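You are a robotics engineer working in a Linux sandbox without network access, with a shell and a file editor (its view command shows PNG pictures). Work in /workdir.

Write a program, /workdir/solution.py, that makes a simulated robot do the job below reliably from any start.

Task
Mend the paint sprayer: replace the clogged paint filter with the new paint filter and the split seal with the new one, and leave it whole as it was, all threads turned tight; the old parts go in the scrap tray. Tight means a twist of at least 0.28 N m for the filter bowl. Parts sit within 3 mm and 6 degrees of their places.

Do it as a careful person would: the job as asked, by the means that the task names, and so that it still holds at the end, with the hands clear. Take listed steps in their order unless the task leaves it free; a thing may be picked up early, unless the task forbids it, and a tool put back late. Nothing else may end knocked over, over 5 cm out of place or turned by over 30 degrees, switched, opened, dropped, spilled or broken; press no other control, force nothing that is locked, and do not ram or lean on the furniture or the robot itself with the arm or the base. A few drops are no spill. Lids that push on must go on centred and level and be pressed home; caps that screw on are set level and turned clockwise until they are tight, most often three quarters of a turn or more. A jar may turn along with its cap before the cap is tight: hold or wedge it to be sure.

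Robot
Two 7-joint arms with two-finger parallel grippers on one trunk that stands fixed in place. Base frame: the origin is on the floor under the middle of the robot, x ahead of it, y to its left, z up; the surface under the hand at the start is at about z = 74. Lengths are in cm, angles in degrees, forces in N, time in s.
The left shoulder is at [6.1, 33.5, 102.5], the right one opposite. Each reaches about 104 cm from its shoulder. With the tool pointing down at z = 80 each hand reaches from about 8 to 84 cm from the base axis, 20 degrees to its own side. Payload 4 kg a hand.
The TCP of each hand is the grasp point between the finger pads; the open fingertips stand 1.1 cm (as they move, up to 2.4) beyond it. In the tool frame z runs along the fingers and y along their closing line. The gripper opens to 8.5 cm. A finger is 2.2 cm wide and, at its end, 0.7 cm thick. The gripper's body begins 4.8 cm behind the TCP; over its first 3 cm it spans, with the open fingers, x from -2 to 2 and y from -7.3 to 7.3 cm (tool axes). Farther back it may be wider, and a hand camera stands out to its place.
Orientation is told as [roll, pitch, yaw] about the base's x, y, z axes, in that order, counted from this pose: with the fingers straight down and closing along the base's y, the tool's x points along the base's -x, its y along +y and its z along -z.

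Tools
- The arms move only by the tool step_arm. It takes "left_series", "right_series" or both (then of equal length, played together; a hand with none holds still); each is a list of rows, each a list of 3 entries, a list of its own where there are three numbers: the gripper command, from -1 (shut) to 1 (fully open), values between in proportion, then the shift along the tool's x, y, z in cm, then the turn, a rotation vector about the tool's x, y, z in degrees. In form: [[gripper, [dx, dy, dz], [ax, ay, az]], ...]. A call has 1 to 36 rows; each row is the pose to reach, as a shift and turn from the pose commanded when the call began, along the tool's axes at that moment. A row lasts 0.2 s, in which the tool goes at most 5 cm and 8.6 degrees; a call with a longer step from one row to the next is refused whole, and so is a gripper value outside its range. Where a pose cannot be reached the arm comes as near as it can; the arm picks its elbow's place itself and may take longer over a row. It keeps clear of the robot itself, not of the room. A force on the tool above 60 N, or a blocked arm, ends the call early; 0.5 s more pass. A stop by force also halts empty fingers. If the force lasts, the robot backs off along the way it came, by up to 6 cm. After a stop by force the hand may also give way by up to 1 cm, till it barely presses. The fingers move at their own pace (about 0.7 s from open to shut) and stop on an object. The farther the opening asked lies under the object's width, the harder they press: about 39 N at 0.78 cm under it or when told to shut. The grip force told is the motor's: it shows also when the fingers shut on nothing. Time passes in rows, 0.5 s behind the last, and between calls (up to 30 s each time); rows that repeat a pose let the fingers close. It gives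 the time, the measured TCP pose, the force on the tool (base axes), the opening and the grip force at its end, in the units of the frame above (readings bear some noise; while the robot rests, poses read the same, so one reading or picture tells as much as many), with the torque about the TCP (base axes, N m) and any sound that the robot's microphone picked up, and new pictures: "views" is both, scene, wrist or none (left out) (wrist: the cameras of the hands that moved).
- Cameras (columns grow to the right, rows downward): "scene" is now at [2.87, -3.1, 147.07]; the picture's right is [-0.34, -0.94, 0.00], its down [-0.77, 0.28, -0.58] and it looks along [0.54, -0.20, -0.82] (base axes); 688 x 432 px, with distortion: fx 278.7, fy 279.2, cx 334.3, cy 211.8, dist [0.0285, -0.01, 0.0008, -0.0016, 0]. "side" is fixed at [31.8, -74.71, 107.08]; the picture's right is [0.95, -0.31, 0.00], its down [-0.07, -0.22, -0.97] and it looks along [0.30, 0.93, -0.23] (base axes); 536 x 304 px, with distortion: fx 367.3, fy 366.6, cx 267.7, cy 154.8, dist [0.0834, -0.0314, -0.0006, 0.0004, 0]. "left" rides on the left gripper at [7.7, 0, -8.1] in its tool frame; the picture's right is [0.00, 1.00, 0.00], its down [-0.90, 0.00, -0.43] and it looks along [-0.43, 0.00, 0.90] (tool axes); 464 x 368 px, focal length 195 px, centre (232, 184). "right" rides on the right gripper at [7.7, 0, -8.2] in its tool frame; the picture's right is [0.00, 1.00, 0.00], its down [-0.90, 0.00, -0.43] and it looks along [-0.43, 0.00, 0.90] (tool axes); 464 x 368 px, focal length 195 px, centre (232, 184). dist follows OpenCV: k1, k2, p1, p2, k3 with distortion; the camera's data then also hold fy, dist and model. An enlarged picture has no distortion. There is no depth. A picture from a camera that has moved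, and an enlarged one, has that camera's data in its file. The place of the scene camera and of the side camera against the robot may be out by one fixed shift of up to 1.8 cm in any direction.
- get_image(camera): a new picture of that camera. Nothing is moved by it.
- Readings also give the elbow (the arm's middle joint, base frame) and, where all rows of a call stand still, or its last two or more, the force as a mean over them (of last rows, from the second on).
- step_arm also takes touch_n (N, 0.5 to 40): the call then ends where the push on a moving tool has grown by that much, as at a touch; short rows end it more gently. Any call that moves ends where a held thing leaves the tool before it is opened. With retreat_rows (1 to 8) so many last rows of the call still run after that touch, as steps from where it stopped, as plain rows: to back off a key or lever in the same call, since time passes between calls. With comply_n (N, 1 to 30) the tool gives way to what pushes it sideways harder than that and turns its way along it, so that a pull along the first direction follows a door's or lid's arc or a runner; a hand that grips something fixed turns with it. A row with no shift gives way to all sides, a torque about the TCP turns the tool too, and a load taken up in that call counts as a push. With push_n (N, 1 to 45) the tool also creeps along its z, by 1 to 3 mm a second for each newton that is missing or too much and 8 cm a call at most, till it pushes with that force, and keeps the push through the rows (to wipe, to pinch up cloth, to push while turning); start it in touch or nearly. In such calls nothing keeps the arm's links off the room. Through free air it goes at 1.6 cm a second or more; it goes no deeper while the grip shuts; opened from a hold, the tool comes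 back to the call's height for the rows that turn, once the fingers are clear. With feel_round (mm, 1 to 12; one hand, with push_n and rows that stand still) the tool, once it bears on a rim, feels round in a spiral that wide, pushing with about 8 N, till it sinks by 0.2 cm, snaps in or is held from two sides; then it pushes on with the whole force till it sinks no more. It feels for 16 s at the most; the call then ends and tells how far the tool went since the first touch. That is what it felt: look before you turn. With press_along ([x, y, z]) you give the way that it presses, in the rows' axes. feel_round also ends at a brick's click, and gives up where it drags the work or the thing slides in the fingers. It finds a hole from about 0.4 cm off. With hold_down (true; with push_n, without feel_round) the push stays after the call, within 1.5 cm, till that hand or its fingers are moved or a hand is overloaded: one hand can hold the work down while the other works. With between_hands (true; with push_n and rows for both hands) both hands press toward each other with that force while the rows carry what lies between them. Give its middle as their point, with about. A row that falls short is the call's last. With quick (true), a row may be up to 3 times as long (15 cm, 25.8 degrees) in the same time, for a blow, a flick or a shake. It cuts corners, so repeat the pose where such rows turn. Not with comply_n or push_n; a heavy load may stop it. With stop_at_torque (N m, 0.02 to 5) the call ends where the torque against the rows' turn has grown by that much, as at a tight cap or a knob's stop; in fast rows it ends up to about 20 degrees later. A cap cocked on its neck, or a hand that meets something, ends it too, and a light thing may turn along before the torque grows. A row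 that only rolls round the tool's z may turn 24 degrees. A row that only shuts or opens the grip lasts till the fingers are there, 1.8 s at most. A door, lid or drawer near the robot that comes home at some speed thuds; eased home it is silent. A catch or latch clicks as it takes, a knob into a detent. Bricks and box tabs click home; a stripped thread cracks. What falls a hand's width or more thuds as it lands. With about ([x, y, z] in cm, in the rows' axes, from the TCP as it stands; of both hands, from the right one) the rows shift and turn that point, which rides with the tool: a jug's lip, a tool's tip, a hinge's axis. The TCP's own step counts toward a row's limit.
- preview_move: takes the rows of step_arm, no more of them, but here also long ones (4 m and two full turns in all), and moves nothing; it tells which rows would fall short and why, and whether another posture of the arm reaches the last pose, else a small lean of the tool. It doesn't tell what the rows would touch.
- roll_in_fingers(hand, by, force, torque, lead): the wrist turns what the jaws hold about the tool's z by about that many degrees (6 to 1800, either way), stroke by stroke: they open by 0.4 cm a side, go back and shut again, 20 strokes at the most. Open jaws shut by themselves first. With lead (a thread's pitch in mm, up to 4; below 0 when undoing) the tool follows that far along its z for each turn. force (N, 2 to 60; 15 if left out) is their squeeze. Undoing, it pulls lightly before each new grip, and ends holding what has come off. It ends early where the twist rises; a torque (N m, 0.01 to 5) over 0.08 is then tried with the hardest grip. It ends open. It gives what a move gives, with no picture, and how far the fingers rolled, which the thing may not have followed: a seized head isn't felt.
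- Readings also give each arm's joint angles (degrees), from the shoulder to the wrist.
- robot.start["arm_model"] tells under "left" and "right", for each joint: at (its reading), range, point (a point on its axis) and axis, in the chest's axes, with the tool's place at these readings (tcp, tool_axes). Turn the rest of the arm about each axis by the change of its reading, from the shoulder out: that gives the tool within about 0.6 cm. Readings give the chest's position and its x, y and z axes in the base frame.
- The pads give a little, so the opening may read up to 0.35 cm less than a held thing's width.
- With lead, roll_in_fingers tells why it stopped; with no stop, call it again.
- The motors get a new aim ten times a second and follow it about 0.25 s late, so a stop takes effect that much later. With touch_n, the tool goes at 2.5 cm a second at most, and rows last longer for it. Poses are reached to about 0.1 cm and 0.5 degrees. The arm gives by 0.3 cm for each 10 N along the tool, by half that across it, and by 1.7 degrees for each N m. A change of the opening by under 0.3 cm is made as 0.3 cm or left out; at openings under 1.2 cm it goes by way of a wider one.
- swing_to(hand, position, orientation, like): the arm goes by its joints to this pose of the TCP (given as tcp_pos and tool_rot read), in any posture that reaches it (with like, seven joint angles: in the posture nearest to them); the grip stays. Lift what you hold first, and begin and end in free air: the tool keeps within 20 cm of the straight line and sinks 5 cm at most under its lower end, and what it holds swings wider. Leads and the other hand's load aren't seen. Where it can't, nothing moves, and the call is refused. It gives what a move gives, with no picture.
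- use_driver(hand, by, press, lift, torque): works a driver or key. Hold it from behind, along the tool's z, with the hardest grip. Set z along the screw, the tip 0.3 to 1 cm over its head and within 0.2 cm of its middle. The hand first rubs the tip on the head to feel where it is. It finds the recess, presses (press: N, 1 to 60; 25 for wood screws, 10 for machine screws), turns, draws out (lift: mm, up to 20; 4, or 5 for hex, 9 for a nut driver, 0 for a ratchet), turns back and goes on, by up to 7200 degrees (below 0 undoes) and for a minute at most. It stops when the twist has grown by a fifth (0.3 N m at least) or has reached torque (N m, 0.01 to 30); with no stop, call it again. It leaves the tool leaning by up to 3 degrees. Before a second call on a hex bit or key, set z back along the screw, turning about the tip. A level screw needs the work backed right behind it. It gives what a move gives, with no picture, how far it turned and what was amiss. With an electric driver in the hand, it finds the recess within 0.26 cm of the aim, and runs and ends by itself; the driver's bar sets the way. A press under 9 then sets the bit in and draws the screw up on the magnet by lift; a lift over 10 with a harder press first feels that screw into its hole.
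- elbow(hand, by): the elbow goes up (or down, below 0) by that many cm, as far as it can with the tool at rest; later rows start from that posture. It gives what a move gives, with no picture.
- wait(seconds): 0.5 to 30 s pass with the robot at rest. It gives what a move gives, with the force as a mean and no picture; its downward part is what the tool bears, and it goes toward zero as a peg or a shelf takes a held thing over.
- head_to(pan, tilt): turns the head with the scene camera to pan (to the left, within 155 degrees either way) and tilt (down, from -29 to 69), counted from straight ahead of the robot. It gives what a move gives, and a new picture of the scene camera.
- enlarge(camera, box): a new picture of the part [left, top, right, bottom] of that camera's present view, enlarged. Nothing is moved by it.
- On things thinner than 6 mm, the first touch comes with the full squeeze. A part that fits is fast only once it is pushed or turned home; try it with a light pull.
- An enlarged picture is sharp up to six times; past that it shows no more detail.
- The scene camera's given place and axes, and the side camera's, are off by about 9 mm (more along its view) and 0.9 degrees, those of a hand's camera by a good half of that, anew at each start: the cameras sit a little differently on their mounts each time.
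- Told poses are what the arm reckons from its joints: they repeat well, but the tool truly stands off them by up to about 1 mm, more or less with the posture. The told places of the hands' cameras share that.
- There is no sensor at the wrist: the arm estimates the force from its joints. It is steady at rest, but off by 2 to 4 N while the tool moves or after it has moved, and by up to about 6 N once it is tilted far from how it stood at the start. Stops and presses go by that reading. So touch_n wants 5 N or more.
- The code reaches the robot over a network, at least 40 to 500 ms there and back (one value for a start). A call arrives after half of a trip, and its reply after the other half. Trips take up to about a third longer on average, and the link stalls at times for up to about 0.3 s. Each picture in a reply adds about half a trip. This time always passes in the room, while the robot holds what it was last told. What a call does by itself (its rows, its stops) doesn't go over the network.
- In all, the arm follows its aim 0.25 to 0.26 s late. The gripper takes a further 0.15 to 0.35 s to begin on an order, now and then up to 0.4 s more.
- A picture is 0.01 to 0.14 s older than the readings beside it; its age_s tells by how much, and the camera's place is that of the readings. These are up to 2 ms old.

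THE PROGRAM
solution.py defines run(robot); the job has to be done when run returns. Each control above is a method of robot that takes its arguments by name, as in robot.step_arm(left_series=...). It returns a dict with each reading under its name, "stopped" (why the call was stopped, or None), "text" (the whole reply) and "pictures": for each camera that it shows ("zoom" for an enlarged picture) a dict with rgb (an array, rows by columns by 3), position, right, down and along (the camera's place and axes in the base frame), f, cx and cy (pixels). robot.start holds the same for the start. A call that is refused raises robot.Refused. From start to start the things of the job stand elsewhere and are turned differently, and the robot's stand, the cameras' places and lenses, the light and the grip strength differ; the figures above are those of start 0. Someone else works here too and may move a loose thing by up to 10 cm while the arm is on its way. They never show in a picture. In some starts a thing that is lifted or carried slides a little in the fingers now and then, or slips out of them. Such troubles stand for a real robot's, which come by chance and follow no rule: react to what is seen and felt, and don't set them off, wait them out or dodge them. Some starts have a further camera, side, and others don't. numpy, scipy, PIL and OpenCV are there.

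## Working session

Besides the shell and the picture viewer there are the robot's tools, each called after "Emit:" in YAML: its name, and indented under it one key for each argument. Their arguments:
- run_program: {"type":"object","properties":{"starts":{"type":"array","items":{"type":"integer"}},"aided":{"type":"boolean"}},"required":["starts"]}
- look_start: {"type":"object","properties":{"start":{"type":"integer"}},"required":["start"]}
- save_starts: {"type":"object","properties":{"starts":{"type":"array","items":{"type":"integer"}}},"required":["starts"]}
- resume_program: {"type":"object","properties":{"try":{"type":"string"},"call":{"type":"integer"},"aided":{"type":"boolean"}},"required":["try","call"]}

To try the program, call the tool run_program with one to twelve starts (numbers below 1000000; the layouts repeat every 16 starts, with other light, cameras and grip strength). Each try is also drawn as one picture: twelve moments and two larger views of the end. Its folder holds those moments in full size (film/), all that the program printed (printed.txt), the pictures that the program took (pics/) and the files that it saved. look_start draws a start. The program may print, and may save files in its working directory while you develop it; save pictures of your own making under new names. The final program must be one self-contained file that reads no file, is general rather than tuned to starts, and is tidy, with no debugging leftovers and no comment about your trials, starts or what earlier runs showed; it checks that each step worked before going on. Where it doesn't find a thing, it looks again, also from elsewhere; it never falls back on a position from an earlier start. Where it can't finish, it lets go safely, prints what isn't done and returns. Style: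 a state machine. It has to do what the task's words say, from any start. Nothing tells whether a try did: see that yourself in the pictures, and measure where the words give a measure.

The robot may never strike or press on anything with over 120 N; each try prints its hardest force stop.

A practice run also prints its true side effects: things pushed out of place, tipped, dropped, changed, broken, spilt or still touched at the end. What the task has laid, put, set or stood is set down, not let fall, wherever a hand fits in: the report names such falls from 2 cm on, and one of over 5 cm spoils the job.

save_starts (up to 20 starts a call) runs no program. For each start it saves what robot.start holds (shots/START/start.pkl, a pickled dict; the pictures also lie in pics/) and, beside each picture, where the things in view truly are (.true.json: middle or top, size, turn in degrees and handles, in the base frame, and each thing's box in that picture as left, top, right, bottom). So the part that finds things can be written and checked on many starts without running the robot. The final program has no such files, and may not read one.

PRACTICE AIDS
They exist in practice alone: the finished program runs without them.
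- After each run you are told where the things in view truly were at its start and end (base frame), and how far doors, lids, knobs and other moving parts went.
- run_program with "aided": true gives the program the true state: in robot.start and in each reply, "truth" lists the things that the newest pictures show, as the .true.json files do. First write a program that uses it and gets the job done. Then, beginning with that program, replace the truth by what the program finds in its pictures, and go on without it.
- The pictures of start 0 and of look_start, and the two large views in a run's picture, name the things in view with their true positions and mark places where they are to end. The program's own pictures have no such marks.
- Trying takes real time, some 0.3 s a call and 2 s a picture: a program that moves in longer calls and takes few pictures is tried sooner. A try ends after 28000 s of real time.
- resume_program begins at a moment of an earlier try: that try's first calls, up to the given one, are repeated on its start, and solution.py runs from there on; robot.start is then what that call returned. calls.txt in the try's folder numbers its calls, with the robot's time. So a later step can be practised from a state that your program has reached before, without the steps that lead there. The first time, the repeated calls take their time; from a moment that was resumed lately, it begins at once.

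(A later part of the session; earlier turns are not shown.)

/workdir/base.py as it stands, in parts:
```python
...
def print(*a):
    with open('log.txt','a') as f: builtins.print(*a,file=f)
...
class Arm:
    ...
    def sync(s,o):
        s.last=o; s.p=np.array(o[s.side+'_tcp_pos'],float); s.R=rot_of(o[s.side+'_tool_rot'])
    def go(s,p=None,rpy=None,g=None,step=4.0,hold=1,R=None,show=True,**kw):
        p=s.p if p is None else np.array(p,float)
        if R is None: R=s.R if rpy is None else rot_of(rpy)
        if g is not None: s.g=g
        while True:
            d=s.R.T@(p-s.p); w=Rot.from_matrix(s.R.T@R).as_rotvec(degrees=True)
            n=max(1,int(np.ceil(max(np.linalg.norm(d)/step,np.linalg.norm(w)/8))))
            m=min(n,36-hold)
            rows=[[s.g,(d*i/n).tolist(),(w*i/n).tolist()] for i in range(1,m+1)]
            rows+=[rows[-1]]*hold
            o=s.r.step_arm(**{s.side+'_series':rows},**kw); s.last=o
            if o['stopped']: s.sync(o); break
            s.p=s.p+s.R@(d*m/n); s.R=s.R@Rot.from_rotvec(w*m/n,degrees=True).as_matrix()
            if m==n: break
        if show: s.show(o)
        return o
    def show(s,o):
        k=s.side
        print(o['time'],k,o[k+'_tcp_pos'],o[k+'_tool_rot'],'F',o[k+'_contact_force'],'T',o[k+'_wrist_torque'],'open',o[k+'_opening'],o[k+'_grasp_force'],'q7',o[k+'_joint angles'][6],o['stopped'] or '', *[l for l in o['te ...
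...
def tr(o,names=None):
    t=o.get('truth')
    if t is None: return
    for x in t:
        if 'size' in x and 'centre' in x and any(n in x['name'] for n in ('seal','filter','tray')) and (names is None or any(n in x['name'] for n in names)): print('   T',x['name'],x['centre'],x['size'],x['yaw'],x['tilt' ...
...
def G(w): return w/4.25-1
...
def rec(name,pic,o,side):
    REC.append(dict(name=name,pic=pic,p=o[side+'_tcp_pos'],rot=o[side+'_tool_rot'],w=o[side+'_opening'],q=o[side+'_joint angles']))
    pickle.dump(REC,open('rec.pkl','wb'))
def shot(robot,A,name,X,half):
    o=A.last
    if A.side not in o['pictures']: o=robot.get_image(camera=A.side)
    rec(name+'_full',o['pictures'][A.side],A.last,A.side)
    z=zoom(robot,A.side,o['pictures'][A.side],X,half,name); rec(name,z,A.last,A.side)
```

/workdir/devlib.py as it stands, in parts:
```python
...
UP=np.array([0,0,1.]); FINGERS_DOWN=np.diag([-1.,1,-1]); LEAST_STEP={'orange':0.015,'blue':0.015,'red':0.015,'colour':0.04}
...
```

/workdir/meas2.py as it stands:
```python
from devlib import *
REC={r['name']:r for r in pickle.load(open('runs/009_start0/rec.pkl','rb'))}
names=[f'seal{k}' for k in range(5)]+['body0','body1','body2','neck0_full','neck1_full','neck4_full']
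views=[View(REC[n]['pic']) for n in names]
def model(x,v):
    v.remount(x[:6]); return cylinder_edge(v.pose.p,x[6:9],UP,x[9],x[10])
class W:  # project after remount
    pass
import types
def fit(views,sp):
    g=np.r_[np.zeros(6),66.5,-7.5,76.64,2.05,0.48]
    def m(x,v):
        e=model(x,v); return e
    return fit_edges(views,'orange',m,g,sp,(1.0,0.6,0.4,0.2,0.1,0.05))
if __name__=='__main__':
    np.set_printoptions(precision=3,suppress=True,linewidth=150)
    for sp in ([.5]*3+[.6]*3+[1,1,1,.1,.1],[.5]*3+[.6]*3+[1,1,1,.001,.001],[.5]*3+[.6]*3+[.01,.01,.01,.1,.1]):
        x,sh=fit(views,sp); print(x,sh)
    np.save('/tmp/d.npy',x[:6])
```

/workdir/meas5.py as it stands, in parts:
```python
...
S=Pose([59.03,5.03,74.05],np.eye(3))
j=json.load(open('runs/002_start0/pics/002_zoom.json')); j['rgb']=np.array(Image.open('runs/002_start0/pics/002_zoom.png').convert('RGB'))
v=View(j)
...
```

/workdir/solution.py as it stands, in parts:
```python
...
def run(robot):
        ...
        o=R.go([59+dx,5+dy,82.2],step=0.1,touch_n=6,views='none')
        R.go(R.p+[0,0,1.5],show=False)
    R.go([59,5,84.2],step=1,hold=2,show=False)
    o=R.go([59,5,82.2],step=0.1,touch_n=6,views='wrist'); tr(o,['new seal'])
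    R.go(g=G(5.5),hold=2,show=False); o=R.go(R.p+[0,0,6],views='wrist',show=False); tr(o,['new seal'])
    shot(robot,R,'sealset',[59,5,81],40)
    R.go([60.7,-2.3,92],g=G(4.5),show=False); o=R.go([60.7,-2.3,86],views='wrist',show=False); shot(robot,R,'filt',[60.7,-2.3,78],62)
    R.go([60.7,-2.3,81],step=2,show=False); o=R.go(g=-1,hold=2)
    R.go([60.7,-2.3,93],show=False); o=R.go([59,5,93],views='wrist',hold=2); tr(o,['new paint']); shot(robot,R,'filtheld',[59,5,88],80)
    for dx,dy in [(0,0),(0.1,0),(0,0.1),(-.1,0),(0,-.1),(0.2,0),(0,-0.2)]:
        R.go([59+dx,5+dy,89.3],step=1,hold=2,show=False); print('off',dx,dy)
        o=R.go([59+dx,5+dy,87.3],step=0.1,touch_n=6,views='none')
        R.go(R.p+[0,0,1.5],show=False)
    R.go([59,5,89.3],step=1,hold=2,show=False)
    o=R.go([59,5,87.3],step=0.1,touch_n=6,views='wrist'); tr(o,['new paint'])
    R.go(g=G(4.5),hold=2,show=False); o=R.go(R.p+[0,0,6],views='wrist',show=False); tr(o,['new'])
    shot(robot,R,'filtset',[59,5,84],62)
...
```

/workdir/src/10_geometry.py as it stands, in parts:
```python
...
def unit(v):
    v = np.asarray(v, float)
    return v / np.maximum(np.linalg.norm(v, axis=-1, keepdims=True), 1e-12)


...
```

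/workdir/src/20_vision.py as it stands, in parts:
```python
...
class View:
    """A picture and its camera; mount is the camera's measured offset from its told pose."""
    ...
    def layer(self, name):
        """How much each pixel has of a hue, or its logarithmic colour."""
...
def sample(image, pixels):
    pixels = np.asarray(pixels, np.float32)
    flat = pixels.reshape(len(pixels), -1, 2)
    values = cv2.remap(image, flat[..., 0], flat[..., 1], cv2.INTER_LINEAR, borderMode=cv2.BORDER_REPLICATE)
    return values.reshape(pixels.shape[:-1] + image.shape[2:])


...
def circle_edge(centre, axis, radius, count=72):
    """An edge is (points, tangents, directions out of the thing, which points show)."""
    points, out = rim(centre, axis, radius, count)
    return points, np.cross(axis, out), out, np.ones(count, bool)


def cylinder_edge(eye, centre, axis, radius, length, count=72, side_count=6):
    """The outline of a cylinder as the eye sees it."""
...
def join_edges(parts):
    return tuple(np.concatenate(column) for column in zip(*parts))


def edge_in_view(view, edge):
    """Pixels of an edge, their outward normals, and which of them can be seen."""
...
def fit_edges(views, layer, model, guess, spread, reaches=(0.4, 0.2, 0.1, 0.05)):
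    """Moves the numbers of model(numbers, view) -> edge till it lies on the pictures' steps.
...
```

View /tmp/m.png

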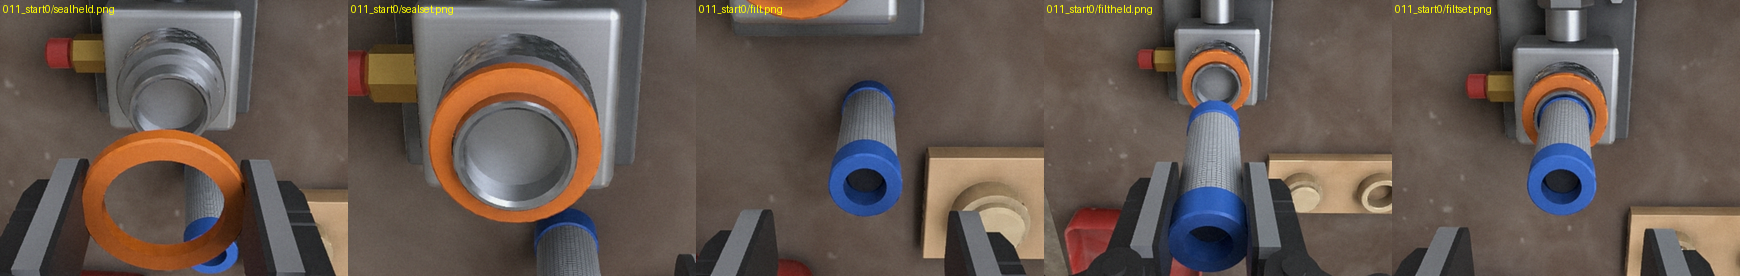

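```bash
cd /workdir; cat > exp.py <<'E'
def run(robot):
    s=robot.start
    L=Arm(robot,'left'); R=Arm(robot,'right'); L.g=-1
    L.go([48,30,103],[0,0,60],show=False); L.go([48,30,103],[0,0,150],show=False);  L.go([48,30,103],[0,0,240],show=False)
    o=L.go([59,5,103],views='wrist',hold=2); tr(o,['bowl']); shot(robot,L,'bowlheld',[59,5,97],110)
    L.go([59,5,95],show=False)
    for dx,dy in [(0,0),(0.15,0),(0,0.15),(-.15,0),(0,-.15),(0.3,0),(0,-0.3)]:
        L.go([59+dx,5+dy,92.5],step=1,hold=2,show=False); print('off',dx,dy)
        o=L.go([59+dx,5+dy,89.7],step=0.15,touch_n=6,views='none')
        L.go(L.p+[0,0,1.5],show=False)
    L.go([59,5,92.5],step=1,hold=2,show=False)
    o=L.go([59,5,89.7],step=0.15,touch_n=6,views='wrist'); tr(o,['bowl'])
    for k in range(3):
        o=robot.roll_in_fingers(hand='left',by=720,force=30,lead=2,torque=0.5); L.show(o)
        o2=robot.get_image(camera='scene'); tr(o2,['filter bowl'])
        if o['stopped']: break
E
cat base.py exp.py > solution.py
```

```text
(no output)
```

Emit:
resume_program:
  try: "011_start0"
  call: 200
  aided: true

```text
start 0: the program crashed; ended at 551 s after 5 calls; force stops 0; side effects: sprayer bowl is still touched; picture: runs/012_start0/film.png
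truly, at the start (base frame, cm): new seal middle [66.5, -7.5, 76.6], turned 180.0 degrees; new paint filter middle [60.7, -2.3, 77.6], turned 95.0 degrees; filter bowl middle [59.0, 5.0, 84.6], turned -90.0 degrees; scrap tray top [50.8, -17.5, 74.4], turned -93.0 degrees; scrap tray middle [50.8, -17.5, 75.5], turned -93.0 degrees; tub of joint compound middle [52.0, -57.0, 93.5], turned -76.0 degrees
truly, at the end (base frame, cm): new seal middle [59.0, 5.0, 81.0], turned -167.0 degrees; new paint filter middle [59.0, 5.0, 84.4], turned 97.0 degrees; filter bowl middle [38.9, 56.1, 98.0], turned -127.0 degrees; clogged paint filter middle [50.8, -20.5, 78.0], turned -98.0 degrees; split seal middle [50.9, -14.5, 74.6], turned -90.0 degrees; scrap tray top [50.8, -17.5, 74.4], turned -93.0 degrees; scrap tray middle [50.8, -17.5, 75.5], turned -93.0 degrees; brown mailer right front ear middle [49.8, 57.7, 74.1], turned to -0.0 degrees (shut 90.0, open 0.0); brown mailer front wall middle [49.7, 70.0, 74.1], turned to 0.0 degrees (shut 90.0, open 0.0); tub of joint compound middle [52.0, -57.0, 93.5], turned -76.0 degrees; brown mailer right outer wall middle [59.0, 56.9, 74.1], turned to 0.0 degrees (shut 90.0, open 0.0); brown mailer right wall top middle [59.0, 53.3, 74.1], turned to 0.0 degrees (shut 90.0, open 0.0); brown mailer right inner wall middle [59.0, 49.8, 74.1], turned to 0.0 degrees (shut 90.0, open 0.0); countertop sample middle [55.0, 39.5, 74.9], turned 3.0 degrees; brown mailer middle [59.0, 70.0, 74.1], turned -90.0 degrees; brown mailer left front ear middle [49.8, 82.2, 74.1], turned to -0.0 degrees (shut 90.0, open 0.0)
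truly, parts that move: brown mailer right inner wall turns from 90 (shut) to 0 (open) degrees: 0 at the start, 0 to 0 on the way, 0 at the end; brown mailer right wall top turns from 90 (shut) to 0 (open) degrees: 0 at the start, 0 to 0 on the way, 0 at the end; brown mailer right front ear turns from 90 (shut) to 0 (open) degrees: -0 at the start, -0 to -0 on the way, -0 at the end; brown mailer right outer wall turns from 90 (shut) to 0 (open) degrees: 0 at the start, 0 to 0 on the way, 0 at the end; brown mailer right back ear turns from 90 (shut) to 0 (open) degrees: 0 at the start, 0 to 0 on the way, 0 at the end; brown mailer front wall turns from 90 (shut) to 0 (open) degrees: 0 at the start, 0 to 0 on the way, 0 at the end; brown mailer left front ear turns from 90 (shut) to 0 (open) degrees: -0 at the start, -0 to -0 on the way, -0 at the end
Traceback (most recent call last):
  File "solution.py", line 71, in run
    o=L.go([59,5,103],views='wrist',hold=2); tr(o,['bowl']); shot(robot,L,'bowlheld',[59,5,97],110)
                                                             ~~~~^^^^^^^^^^^^^^^^^^^^^^^^^^^^^^^^^^
  File "solution.py", line 66, in shot
    z=zoom(robot,A.side,o['pictures'][A.side],X,half,name); rec(name,z,A.last,A.side)
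  File "solution.py", line 47, in zoom
    o=robot.enlarge(camera=cam,box=box); z=o['pictures']['zoom']
Refused: -2601 is not a number from 0 to 464
```

```bash
cd /workdir; d=$(ls -d runs/* | tail -1); cat $d/log.txt | sed 's/stopped in row.*/STOP/; s/ q7 [-0-9.]*//' | grep -v '(368' | cut -c1-330; tail -1 $d/calls.txt
```

```text
550.3 left [38.77, 56.01, 102.82] [-0.5, -0.2, 55.4] F [0.4, 0.3, -1.8] T [-0.1, 0.01, 0.08] open 4.97 39.0 
   T filter bowl [38.9, 56.1, 98.0] [5.4, 5.4, 10.8] -127.0 0 [92.6, 103.4]
204 550.3 s step_arm
```

```bash
cd /workdir; sed -i 's/L.go(\[48,30,103\],\[0,0,60\],show=False); L.go(\[48,30,103\],\[0,0,150\],show=False);  L.go(\[48,30,103\],\[0,0,240\],show=False)/L.go([48,30,103],[0,0,240],show=False); L.sync(L.last)/' exp.py; sed -i 's/^        p=s.p if p is None else np.array(p,float)/        p=s.p if p is None else np.array(p,float)/' base.py; sed -i 's/^    L.go(\[59,5,95\],show=False)/    L.sync(L.last); L.go([59,5,95],show=False); L.sync(L.last)/' exp.py; cat base.py exp.py > solution.py
```

```text
(no output)
```

Emit:
resume_program:
  try: "011_start0"
  call: 200
  aided: true

```text
start 0: the program ran to its end; ended at 739 s after 33 calls; force stops 0; side effects: none; picture: runs/013_start0/film.png
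truly, at the start (base frame, cm): new seal middle [66.5, -7.5, 76.6], turned 180.0 degrees; new paint filter middle [60.7, -2.3, 77.6], turned 95.0 degrees; filter bowl middle [59.0, 5.0, 84.6], turned -90.0 degrees; scrap tray top [50.8, -17.5, 74.4], turned -93.0 degrees; scrap tray middle [50.8, -17.5, 75.5], turned -93.0 degrees; tub of joint compound middle [52.0, -57.0, 93.5], turned -76.0 degrees
truly, at the end (base frame, cm): new seal middle [59.0, 5.0, 81.0], turned 178.0 degrees; new paint filter middle [59.0, 4.9, 84.4], turned 97.0 degrees; filter bowl middle [59.0, 5.0, 84.6], turned 42.0 degrees; clogged paint filter middle [50.8, -20.5, 78.0], turned -98.0 degrees; split seal middle [50.9, -14.5, 74.6], turned -90.0 degrees; scrap tray top [50.8, -17.5, 74.4], turned -93.0 degrees; scrap tray middle [50.8, -17.5, 75.5], turned -93.0 degrees; tub of joint compound middle [52.0, -57.0, 93.5], turned -76.0 degrees; leaflet middle [95.4, 0.2, 87.3], turned -90.0 degrees; countertop sample middle [55.0, 39.5, 74.9], turned 3.0 degrees; door sample middle [70.0, 39.5, 74.9], turned -4.0 degrees
truly, parts that move: brown mailer right inner wall turns from 90 (shut) to 0 (open) degrees: 0 at the start, 0 to 0 on the way, 0 at the end; brown mailer right wall top turns from 90 (shut) to 0 (open) degrees: 0 at the start, 0 to 0 on the way, 0 at the end; brown mailer right front ear turns from 90 (shut) to 0 (open) degrees: -0 at the start, -0 to -0 on the way, -0 at the end; brown mailer right outer wall turns from 90 (shut) to 0 (open) degrees: 0 at the start, 0 to 0 on the way, 0 at the end; brown mailer right back ear turns from 90 (shut) to 0 (open) degrees: 0 at the start, 0 to 0 on the way, 0 at the end
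```

```bash
cd /workdir; d=$(ls -d runs/* | tail -1); cat $d/log.txt | sed 's/stopped in row.*/STOP/; s/ q7 [-0-9.]*//' | grep -v '(368' | cut -c1-330; tail -1 $d/calls.txt
```

```text
548.2 left [58.95, 4.94, 102.91] [0.1, 0.0, -119.8] F [-0.8, 0.6, -1.1] T [-0.26, -0.14, 0.15] open 4.97 38.6 
   T filter bowl [59.0, 4.8, 98.1] [5.4, 5.4, 10.8] 57.0 0 [92.7, 103.5]
off 0 0
557.0 left [58.99, 5.09, 90.21] [-0.1, 0.0, -119.8] F [-0.1, 0.7, -1.1] T [-0.06, 0.1, 0.12] open 4.97 38.2 STOP
off 0.15 0
564.4 left [59.22, 4.9, 90.43] [-0.1, 0.0, -119.8] F [-0.7, 1.7, -0.2] T [-0.11, 0.06, 0.21] open 4.97 38.1 STOP
off 0 0.15
571.9 left [58.97, 5.1, 90.22] [0.0, -0.1, -119.8] F [0.2, 0.4, -0.7] T [-0.24, 0.04, 0.3] open 4.97 38.6 STOP
off -0.15 0
579.3 left [58.97, 5.07, 90.25] [0.0, -0.1, -119.8] F [0.5, 2.3, -0.3] T [-0.46, 0.0, 0.07] open 4.97 37.8 STOP
off 0 -0.15
586.9 left [58.97, 5.05, 90.29] [0.1, -0.1, -119.8] F [0.8, 2.6, -0.1] T [-0.26, 0.05, 0.11] open 4.97 38.6 STOP
off 0.3 0
592.5 left [59.2, 4.82, 91.58] [0.0, 0.0, -119.8] F [0.0, 1.1, -0.3] T [-0.03, 0.07, 0.12] open 4.97 38.9 STOP
off 0 -0.3
598.1 left [58.98, 4.67, 91.59] [0.0, 0.0, -119.8] F [1.1, 0.5, 0.4] T [0.01, 0.24, 0.14] open 4.97 39.4 STOP
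605.4 left [58.96, 5.03, 90.29] [0.0, 0.0, -119.8] F [-0.4, 1.2, -0.3] T [-0.1, 0.02, 0.16] open 4.97 38.4 STOP
   T filter bowl [59.0, 5.0, 85.4] [5.4, 5.4, 10.8] 56.0 0 [80.0, 90.8]
657.8 left [58.93, 5.01, 89.99] [0.4, 0.6, 59.9] F [-1.2, 0.6, 1.8] T [-0.28, -0.08, 0.0] open 7.36 0.1  fingers rolled: 720.0 strokes: 5
   T filter bowl [59.0, 5.0, 85.0] [5.4, 5.4, 10.8] 56.0 0 [79.6, 90.4]
723.9 left [58.96, 4.97, 89.65] [1.0, 0.5, 60.3] F [-0.4, 1.3, 2.0] T [-0.25, 0.0, 0.09] open 7.36 0.1  fingers rolled: 720.0 strokes: 6
   T filter bowl [59.0, 5.0, 84.6] [5.4, 5.4, 10.8] 56.0 0 [79.2, 90.0]
737.8 left [58.89, 4.94, 89.6] [0.1, 0.8, 52.4] F [-0.1, 0.0, 1.8] T [-0.11, 0.02, 0.11] open 7.33 0.0 the twist at the wrist rose to the torque asked for fingers rolled: 1.0 strokes: 2
   T filter bowl [59.0, 5.0, 84.6] [5.4, 5.4, 10.8] 42.0 0 [79.2, 90.0]
233 738.2 s get_image
```

```bash
cd /workdir; cat > exp.py <<'E'
def run(robot):
    s=robot.start
    L=Arm(robot,'left'); R=Arm(robot,'right')
    L.go([59,5,89.3],[0,0,150],g=G(7),hold=2); L.sync(L.last); L.go([59,5,89.3],[0,0,150],hold=2)
    L.go(g=-1,hold=3)
    for k in range(16):
        o=robot.step_arm(left_series=[[-1,[0,0,0],[0,0,1.5]],[-1,[0,0,0],[0,0,3]]]+[[-1,[0,0,0],[0,0,3]]]*2,views='scene' if k%3==2 else 'none'); L.show(o); 
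        if k%3==2: tr(o,['bowl'])
E
cat base.py exp.py > solution.py
```

```text
(no output)
```

Emit:
resume_program:
  try: "013_start0"
  call: 231
  aided: true

```text
start 0: the program ran to its end; ended at 760 s after 19 calls; force stops 0; side effects: sprayer bowl is still touched; picture: runs/014_start0/film.png
truly, at the start (base frame, cm): new seal middle [66.5, -7.5, 76.6], turned 180.0 degrees; new paint filter middle [60.7, -2.3, 77.6], turned 95.0 degrees; filter bowl middle [59.0, 5.0, 84.6], turned -90.0 degrees; scrap tray top [50.8, -17.5, 74.4], turned -93.0 degrees; scrap tray middle [50.8, -17.5, 75.5], turned -93.0 degrees; tub of joint compound middle [52.0, -57.0, 93.5], turned -76.0 degrees
truly, at the end (base frame, cm): new seal middle [59.0, 5.0, 81.0], turned 178.0 degrees; new paint filter middle [59.0, 4.9, 84.4], turned 97.0 degrees; filter bowl middle [59.0, 5.0, 84.6], turned 41.0 degrees; clogged paint filter middle [50.8, -20.5, 78.0], turned -98.0 degrees; split seal middle [50.9, -14.5, 74.6], turned -90.0 degrees; scrap tray top [50.8, -17.5, 74.4], turned -93.0 degrees; scrap tray middle [50.8, -17.5, 75.5], turned -93.0 degrees; tub of joint compound middle [52.0, -57.0, 93.5], turned -76.0 degrees; leaflet middle [95.4, 0.2, 87.3], turned -90.0 degrees; countertop sample middle [55.0, 39.5, 74.9], turned 3.0 degrees; door sample middle [70.0, 39.5, 74.9], turned -4.0 degrees
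truly, parts that move: brown mailer right inner wall turns from 90 (shut) to 0 (open) degrees: 0 at the start, 0 to 0 on the way, 0 at the end; brown mailer right wall top turns from 90 (shut) to 0 (open) degrees: 0 at the start, 0 to 0 on the way, 0 at the end; brown mailer right front ear turns from 90 (shut) to 0 (open) degrees: -0 at the start, -0 to -0 on the way, -0 at the end; brown mailer right outer wall turns from 90 (shut) to 0 (open) degrees: 0 at the start, 0 to 0 on the way, 0 at the end; brown mailer right back ear turns from 90 (shut) to 0 (open) degrees: 0 at the start, 0 to 0 on the way, 0 at the end
```

```bash
cd /workdir; d=$(ls -d runs/* | tail -1); cat $d/log.txt | sed 's/stopped in row.*/STOP/; s/ q7 [-0-9.]*//; s/left \[[^]]*\]//; s/ F \[[^]]*\]//' | cut -c1-200
```

```text
728.2  [0.3, -0.1, 149.9] T [-0.1, -0.02, 0.0] open 7.07 0.0 
729.7  [-0.3, 0.4, 149.9] T [-0.19, -0.01, 0.07] open 7.07 0.0 
732.0  [-0.2, 0.3, 150.2] T [0.05, 0.31, -0.06] open 4.97 38.8 
733.7  [-0.2, 0.3, 147.2] T [0.41, -0.58, 0.12] open 4.97 39.4 
735.4  [-0.2, 0.3, 144.4] T [-0.13, 0.12, -0.04] open 4.97 39.1 
737.1  [-0.1, 0.2, 141.6] T [-0.28, 0.35, 0.54] open 4.97 38.4 
   T filter bowl [59.0, 5.0, 84.6] [5.4, 5.4, 10.8] 48.0 0 [79.2, 90.0]
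739.0  [-0.1, 0.3, 139.2] T [0.23, -0.55, 0.85] open 4.97 38.6 
740.7  [0.0, 0.4, 136.6] T [0.02, -0.37, 0.87] open 4.97 39.1 
742.4  [0.0, 0.4, 133.7] T [-0.15, 0.0, 0.93] open 4.97 38.7 
   T filter bowl [59.0, 5.0, 84.6] [5.4, 5.4, 10.8] 44.0 0 [79.2, 90.0]
744.3  [0.0, 0.5, 130.5] T [-0.39, -0.03, 0.87] open 4.97 38.7 
745.9  [0.0, 0.3, 127.0] T [-0.03, -0.21, 0.57] open 4.97 37.6 
747.6  [0.0, 0.4, 124.0] T [-0.51, 0.18, 0.46] open 4.91 36.6 
   T filter bowl [59.0, 5.0, 84.6] [5.4, 5.4, 10.8] 43.0 0 [79.2, 90.0]
749.5  [0.0, 0.3, 121.3] T [-0.1, -0.29, 0.74] open 4.88 36.5 
751.3  [0.1, 0.3, 119.2] T [-0.17, -0.36, 1.23] open 4.91 36.8 
753.0  [0.1, 0.1, 116.2] T [-0.13, -0.41, 1.34] open 4.97 38.4 
   T filter bowl [59.0, 5.0, 84.6] [5.4, 5.4, 10.8] 42.0 0 [79.2, 90.0]
754.9  [-0.1, 0.0, 112.4] T [-0.41, 0.81, 0.67] open 4.97 38.6 
756.6  [0.0, 0.0, 109.7] T [-0.25, -0.17, 0.91] open 4.97 38.6 
758.3  [-0.1, 0.2, 106.4] T [-0.49, 0.34, 0.79] open 4.97 38.7 
   T filter bowl [59.0, 5.0, 84.6] [5.4, 5.4, 10.8] 42.0 0 [79.2, 90.0]
760.2  [-0.1, 0.0, 102.9] T [-0.09, -0.21, 0.75] open 4.97 37.4 
```

```bash
cd /workdir; cat >> devlib.py <<'E'
import json
from PIL import Image
def load(path):
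    j=json.load(open(path+'.json')); j['rgb']=np.array(Image.open(path+'.png').convert('RGB'))
    for k in ('position','right','down','along'): j[k]=np.array(j[k])
    return j
E
cat > meas6.py <<'E'
from meas2 import *
from scipy.ndimage import maximum_filter
np.set_printoptions(precision=3,suppress=True,linewidth=150)
d=np.load('/tmp/d.npy')
R2={r['name']:r for r in pickle.load(open('runs/011_start0/rec.pkl','rb'))}
def grads(v):
    L=v.layer('colour'); return cv2.Sobel(L,cv2.CV_32F,1,0)/8,cv2.Sobel(L,cv2.CV_32F,0,1)/8
def prof(vs,c,rs,zs,near=False):
    M=np.zeros((len(zs),len(rs)))
    for v in vs:
        gx,gy=grads(v)
        for i,z in enumerate(zs):
            for k,r in enumerate(rs):
                e=circle_edge(np.array([c[0],c[1],z]),UP,r); u,n,sh=edge_in_view(v,e)
                if near: sh=sh&(np.sum(e[2]*unit(v.pose.p-e[0]),1)>-0.05)
                g=np.linalg.norm(sample(gx,u)*n[:,:1]+sample(gy,u)*n[:,1:],axis=1)
                M[i,k]+=np.mean((g/(g+0.08))[sh])/len(vs) if sh.any() else 0
    pk=(M==maximum_filter(M,5)); idx=np.argwhere(pk); idx=idx[np.argsort(-M[pk])][:9]
    print([(round(float(rs[k]),2),round(float(zs[i]),2),round(float(M[i,k]),2)) for i,k in idx])
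vs=[View(REC[f'neck{k}']['pic'],d) for k in range(5)]
prof(vs,[59.04,5.038],np.arange(1.15,1.55,.01),np.arange(81.4,81.95,.02))
prof(vs,[59.04,5.038],np.arange(1.35,2.25,.02),np.arange(79.8,81.1,.03),True)
v=View(R2['filt']['pic'],d)
def fm(x,v): return join_edges([cylinder_edge(v.pose.p,x[:3]+s*(x[5]-x[4])/2*UP,UP,x[3],x[4]) for s in (1,-1)])
print(fit_edges([v],'blue',fm,[60.73,-2.27,77.68,1.2,0.9,7.2],[.2,.2,.01,.1,.2,.2]))
print(fit_edges([View(R2['filtheld']['pic'],d)],'blue',fm,[59.03,5.03,89.66,1.2,0.9,7.2],[.2,.2,.02,.1,.2,.01]))
vs=[View(REC[f'seal{k}']['pic'],d) for k in range(5)]
prof(vs,[66.527,-7.465],np.arange(1.3,2.15,.015),np.arange(76.8,77.1,.02))
vb=[View(load('runs/002_start0/pics/'+n),d) for n in ('006_zoom','011_zoom')]
prof(vb,[59.03,5.03],np.arange(2.0,2.6,.02),np.arange(89.6,90.3,.04))
ims=[]
for v in vb+[View(load('runs/003_start0/pics/'+sorted(f[:-5] for f in __import__('os').listdir('runs/003_start0/pics') if 'zoom.json' in f)[0]))]: ims.append(v.rgb)
ims.append(np.array(Image.open('runs/013_start0/bowlheld.png').convert('RGB')))
show(ims[1:],3)
E
python3 meas6.py
```

```text
[(1.44, 81.74, 0.69), (1.31, 81.76, 0.63), (1.23, 81.62, 0.62), (1.34, 81.9, 0.56)]
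[(2.03, 80.25, 0.62), (1.79, 80.82, 0.53), (1.45, 80.88, 0.47), (1.79, 80.22, 0.46), (2.09, 79.92, 0.41), (1.77, 80.01, 0.39), (2.11, 80.13, 0.39), (1.75, 79.83, 0.37), (2.11, 81.06, 0.32)]
(array([60.721, -2.25 , 77.68 ,  1.185,  0.918,  7.01 ]), array([0.814]))
(array([58.962,  5.112, 89.652,  1.128,  1.037,  7.197]), array([0.712]))
[(1.49, 76.98, 0.82), (1.39, 76.9, 0.81), (2.06, 76.92, 0.66), (1.81, 76.9, 0.09)]
[(2.52, 89.68, 0.46), (2.24, 89.84, 0.43), (2.24, 90.0, 0.4), (2.18, 89.76, 0.35), (2.08, 89.6, 0.29), (2.6, 90.24, 0.13)]
```

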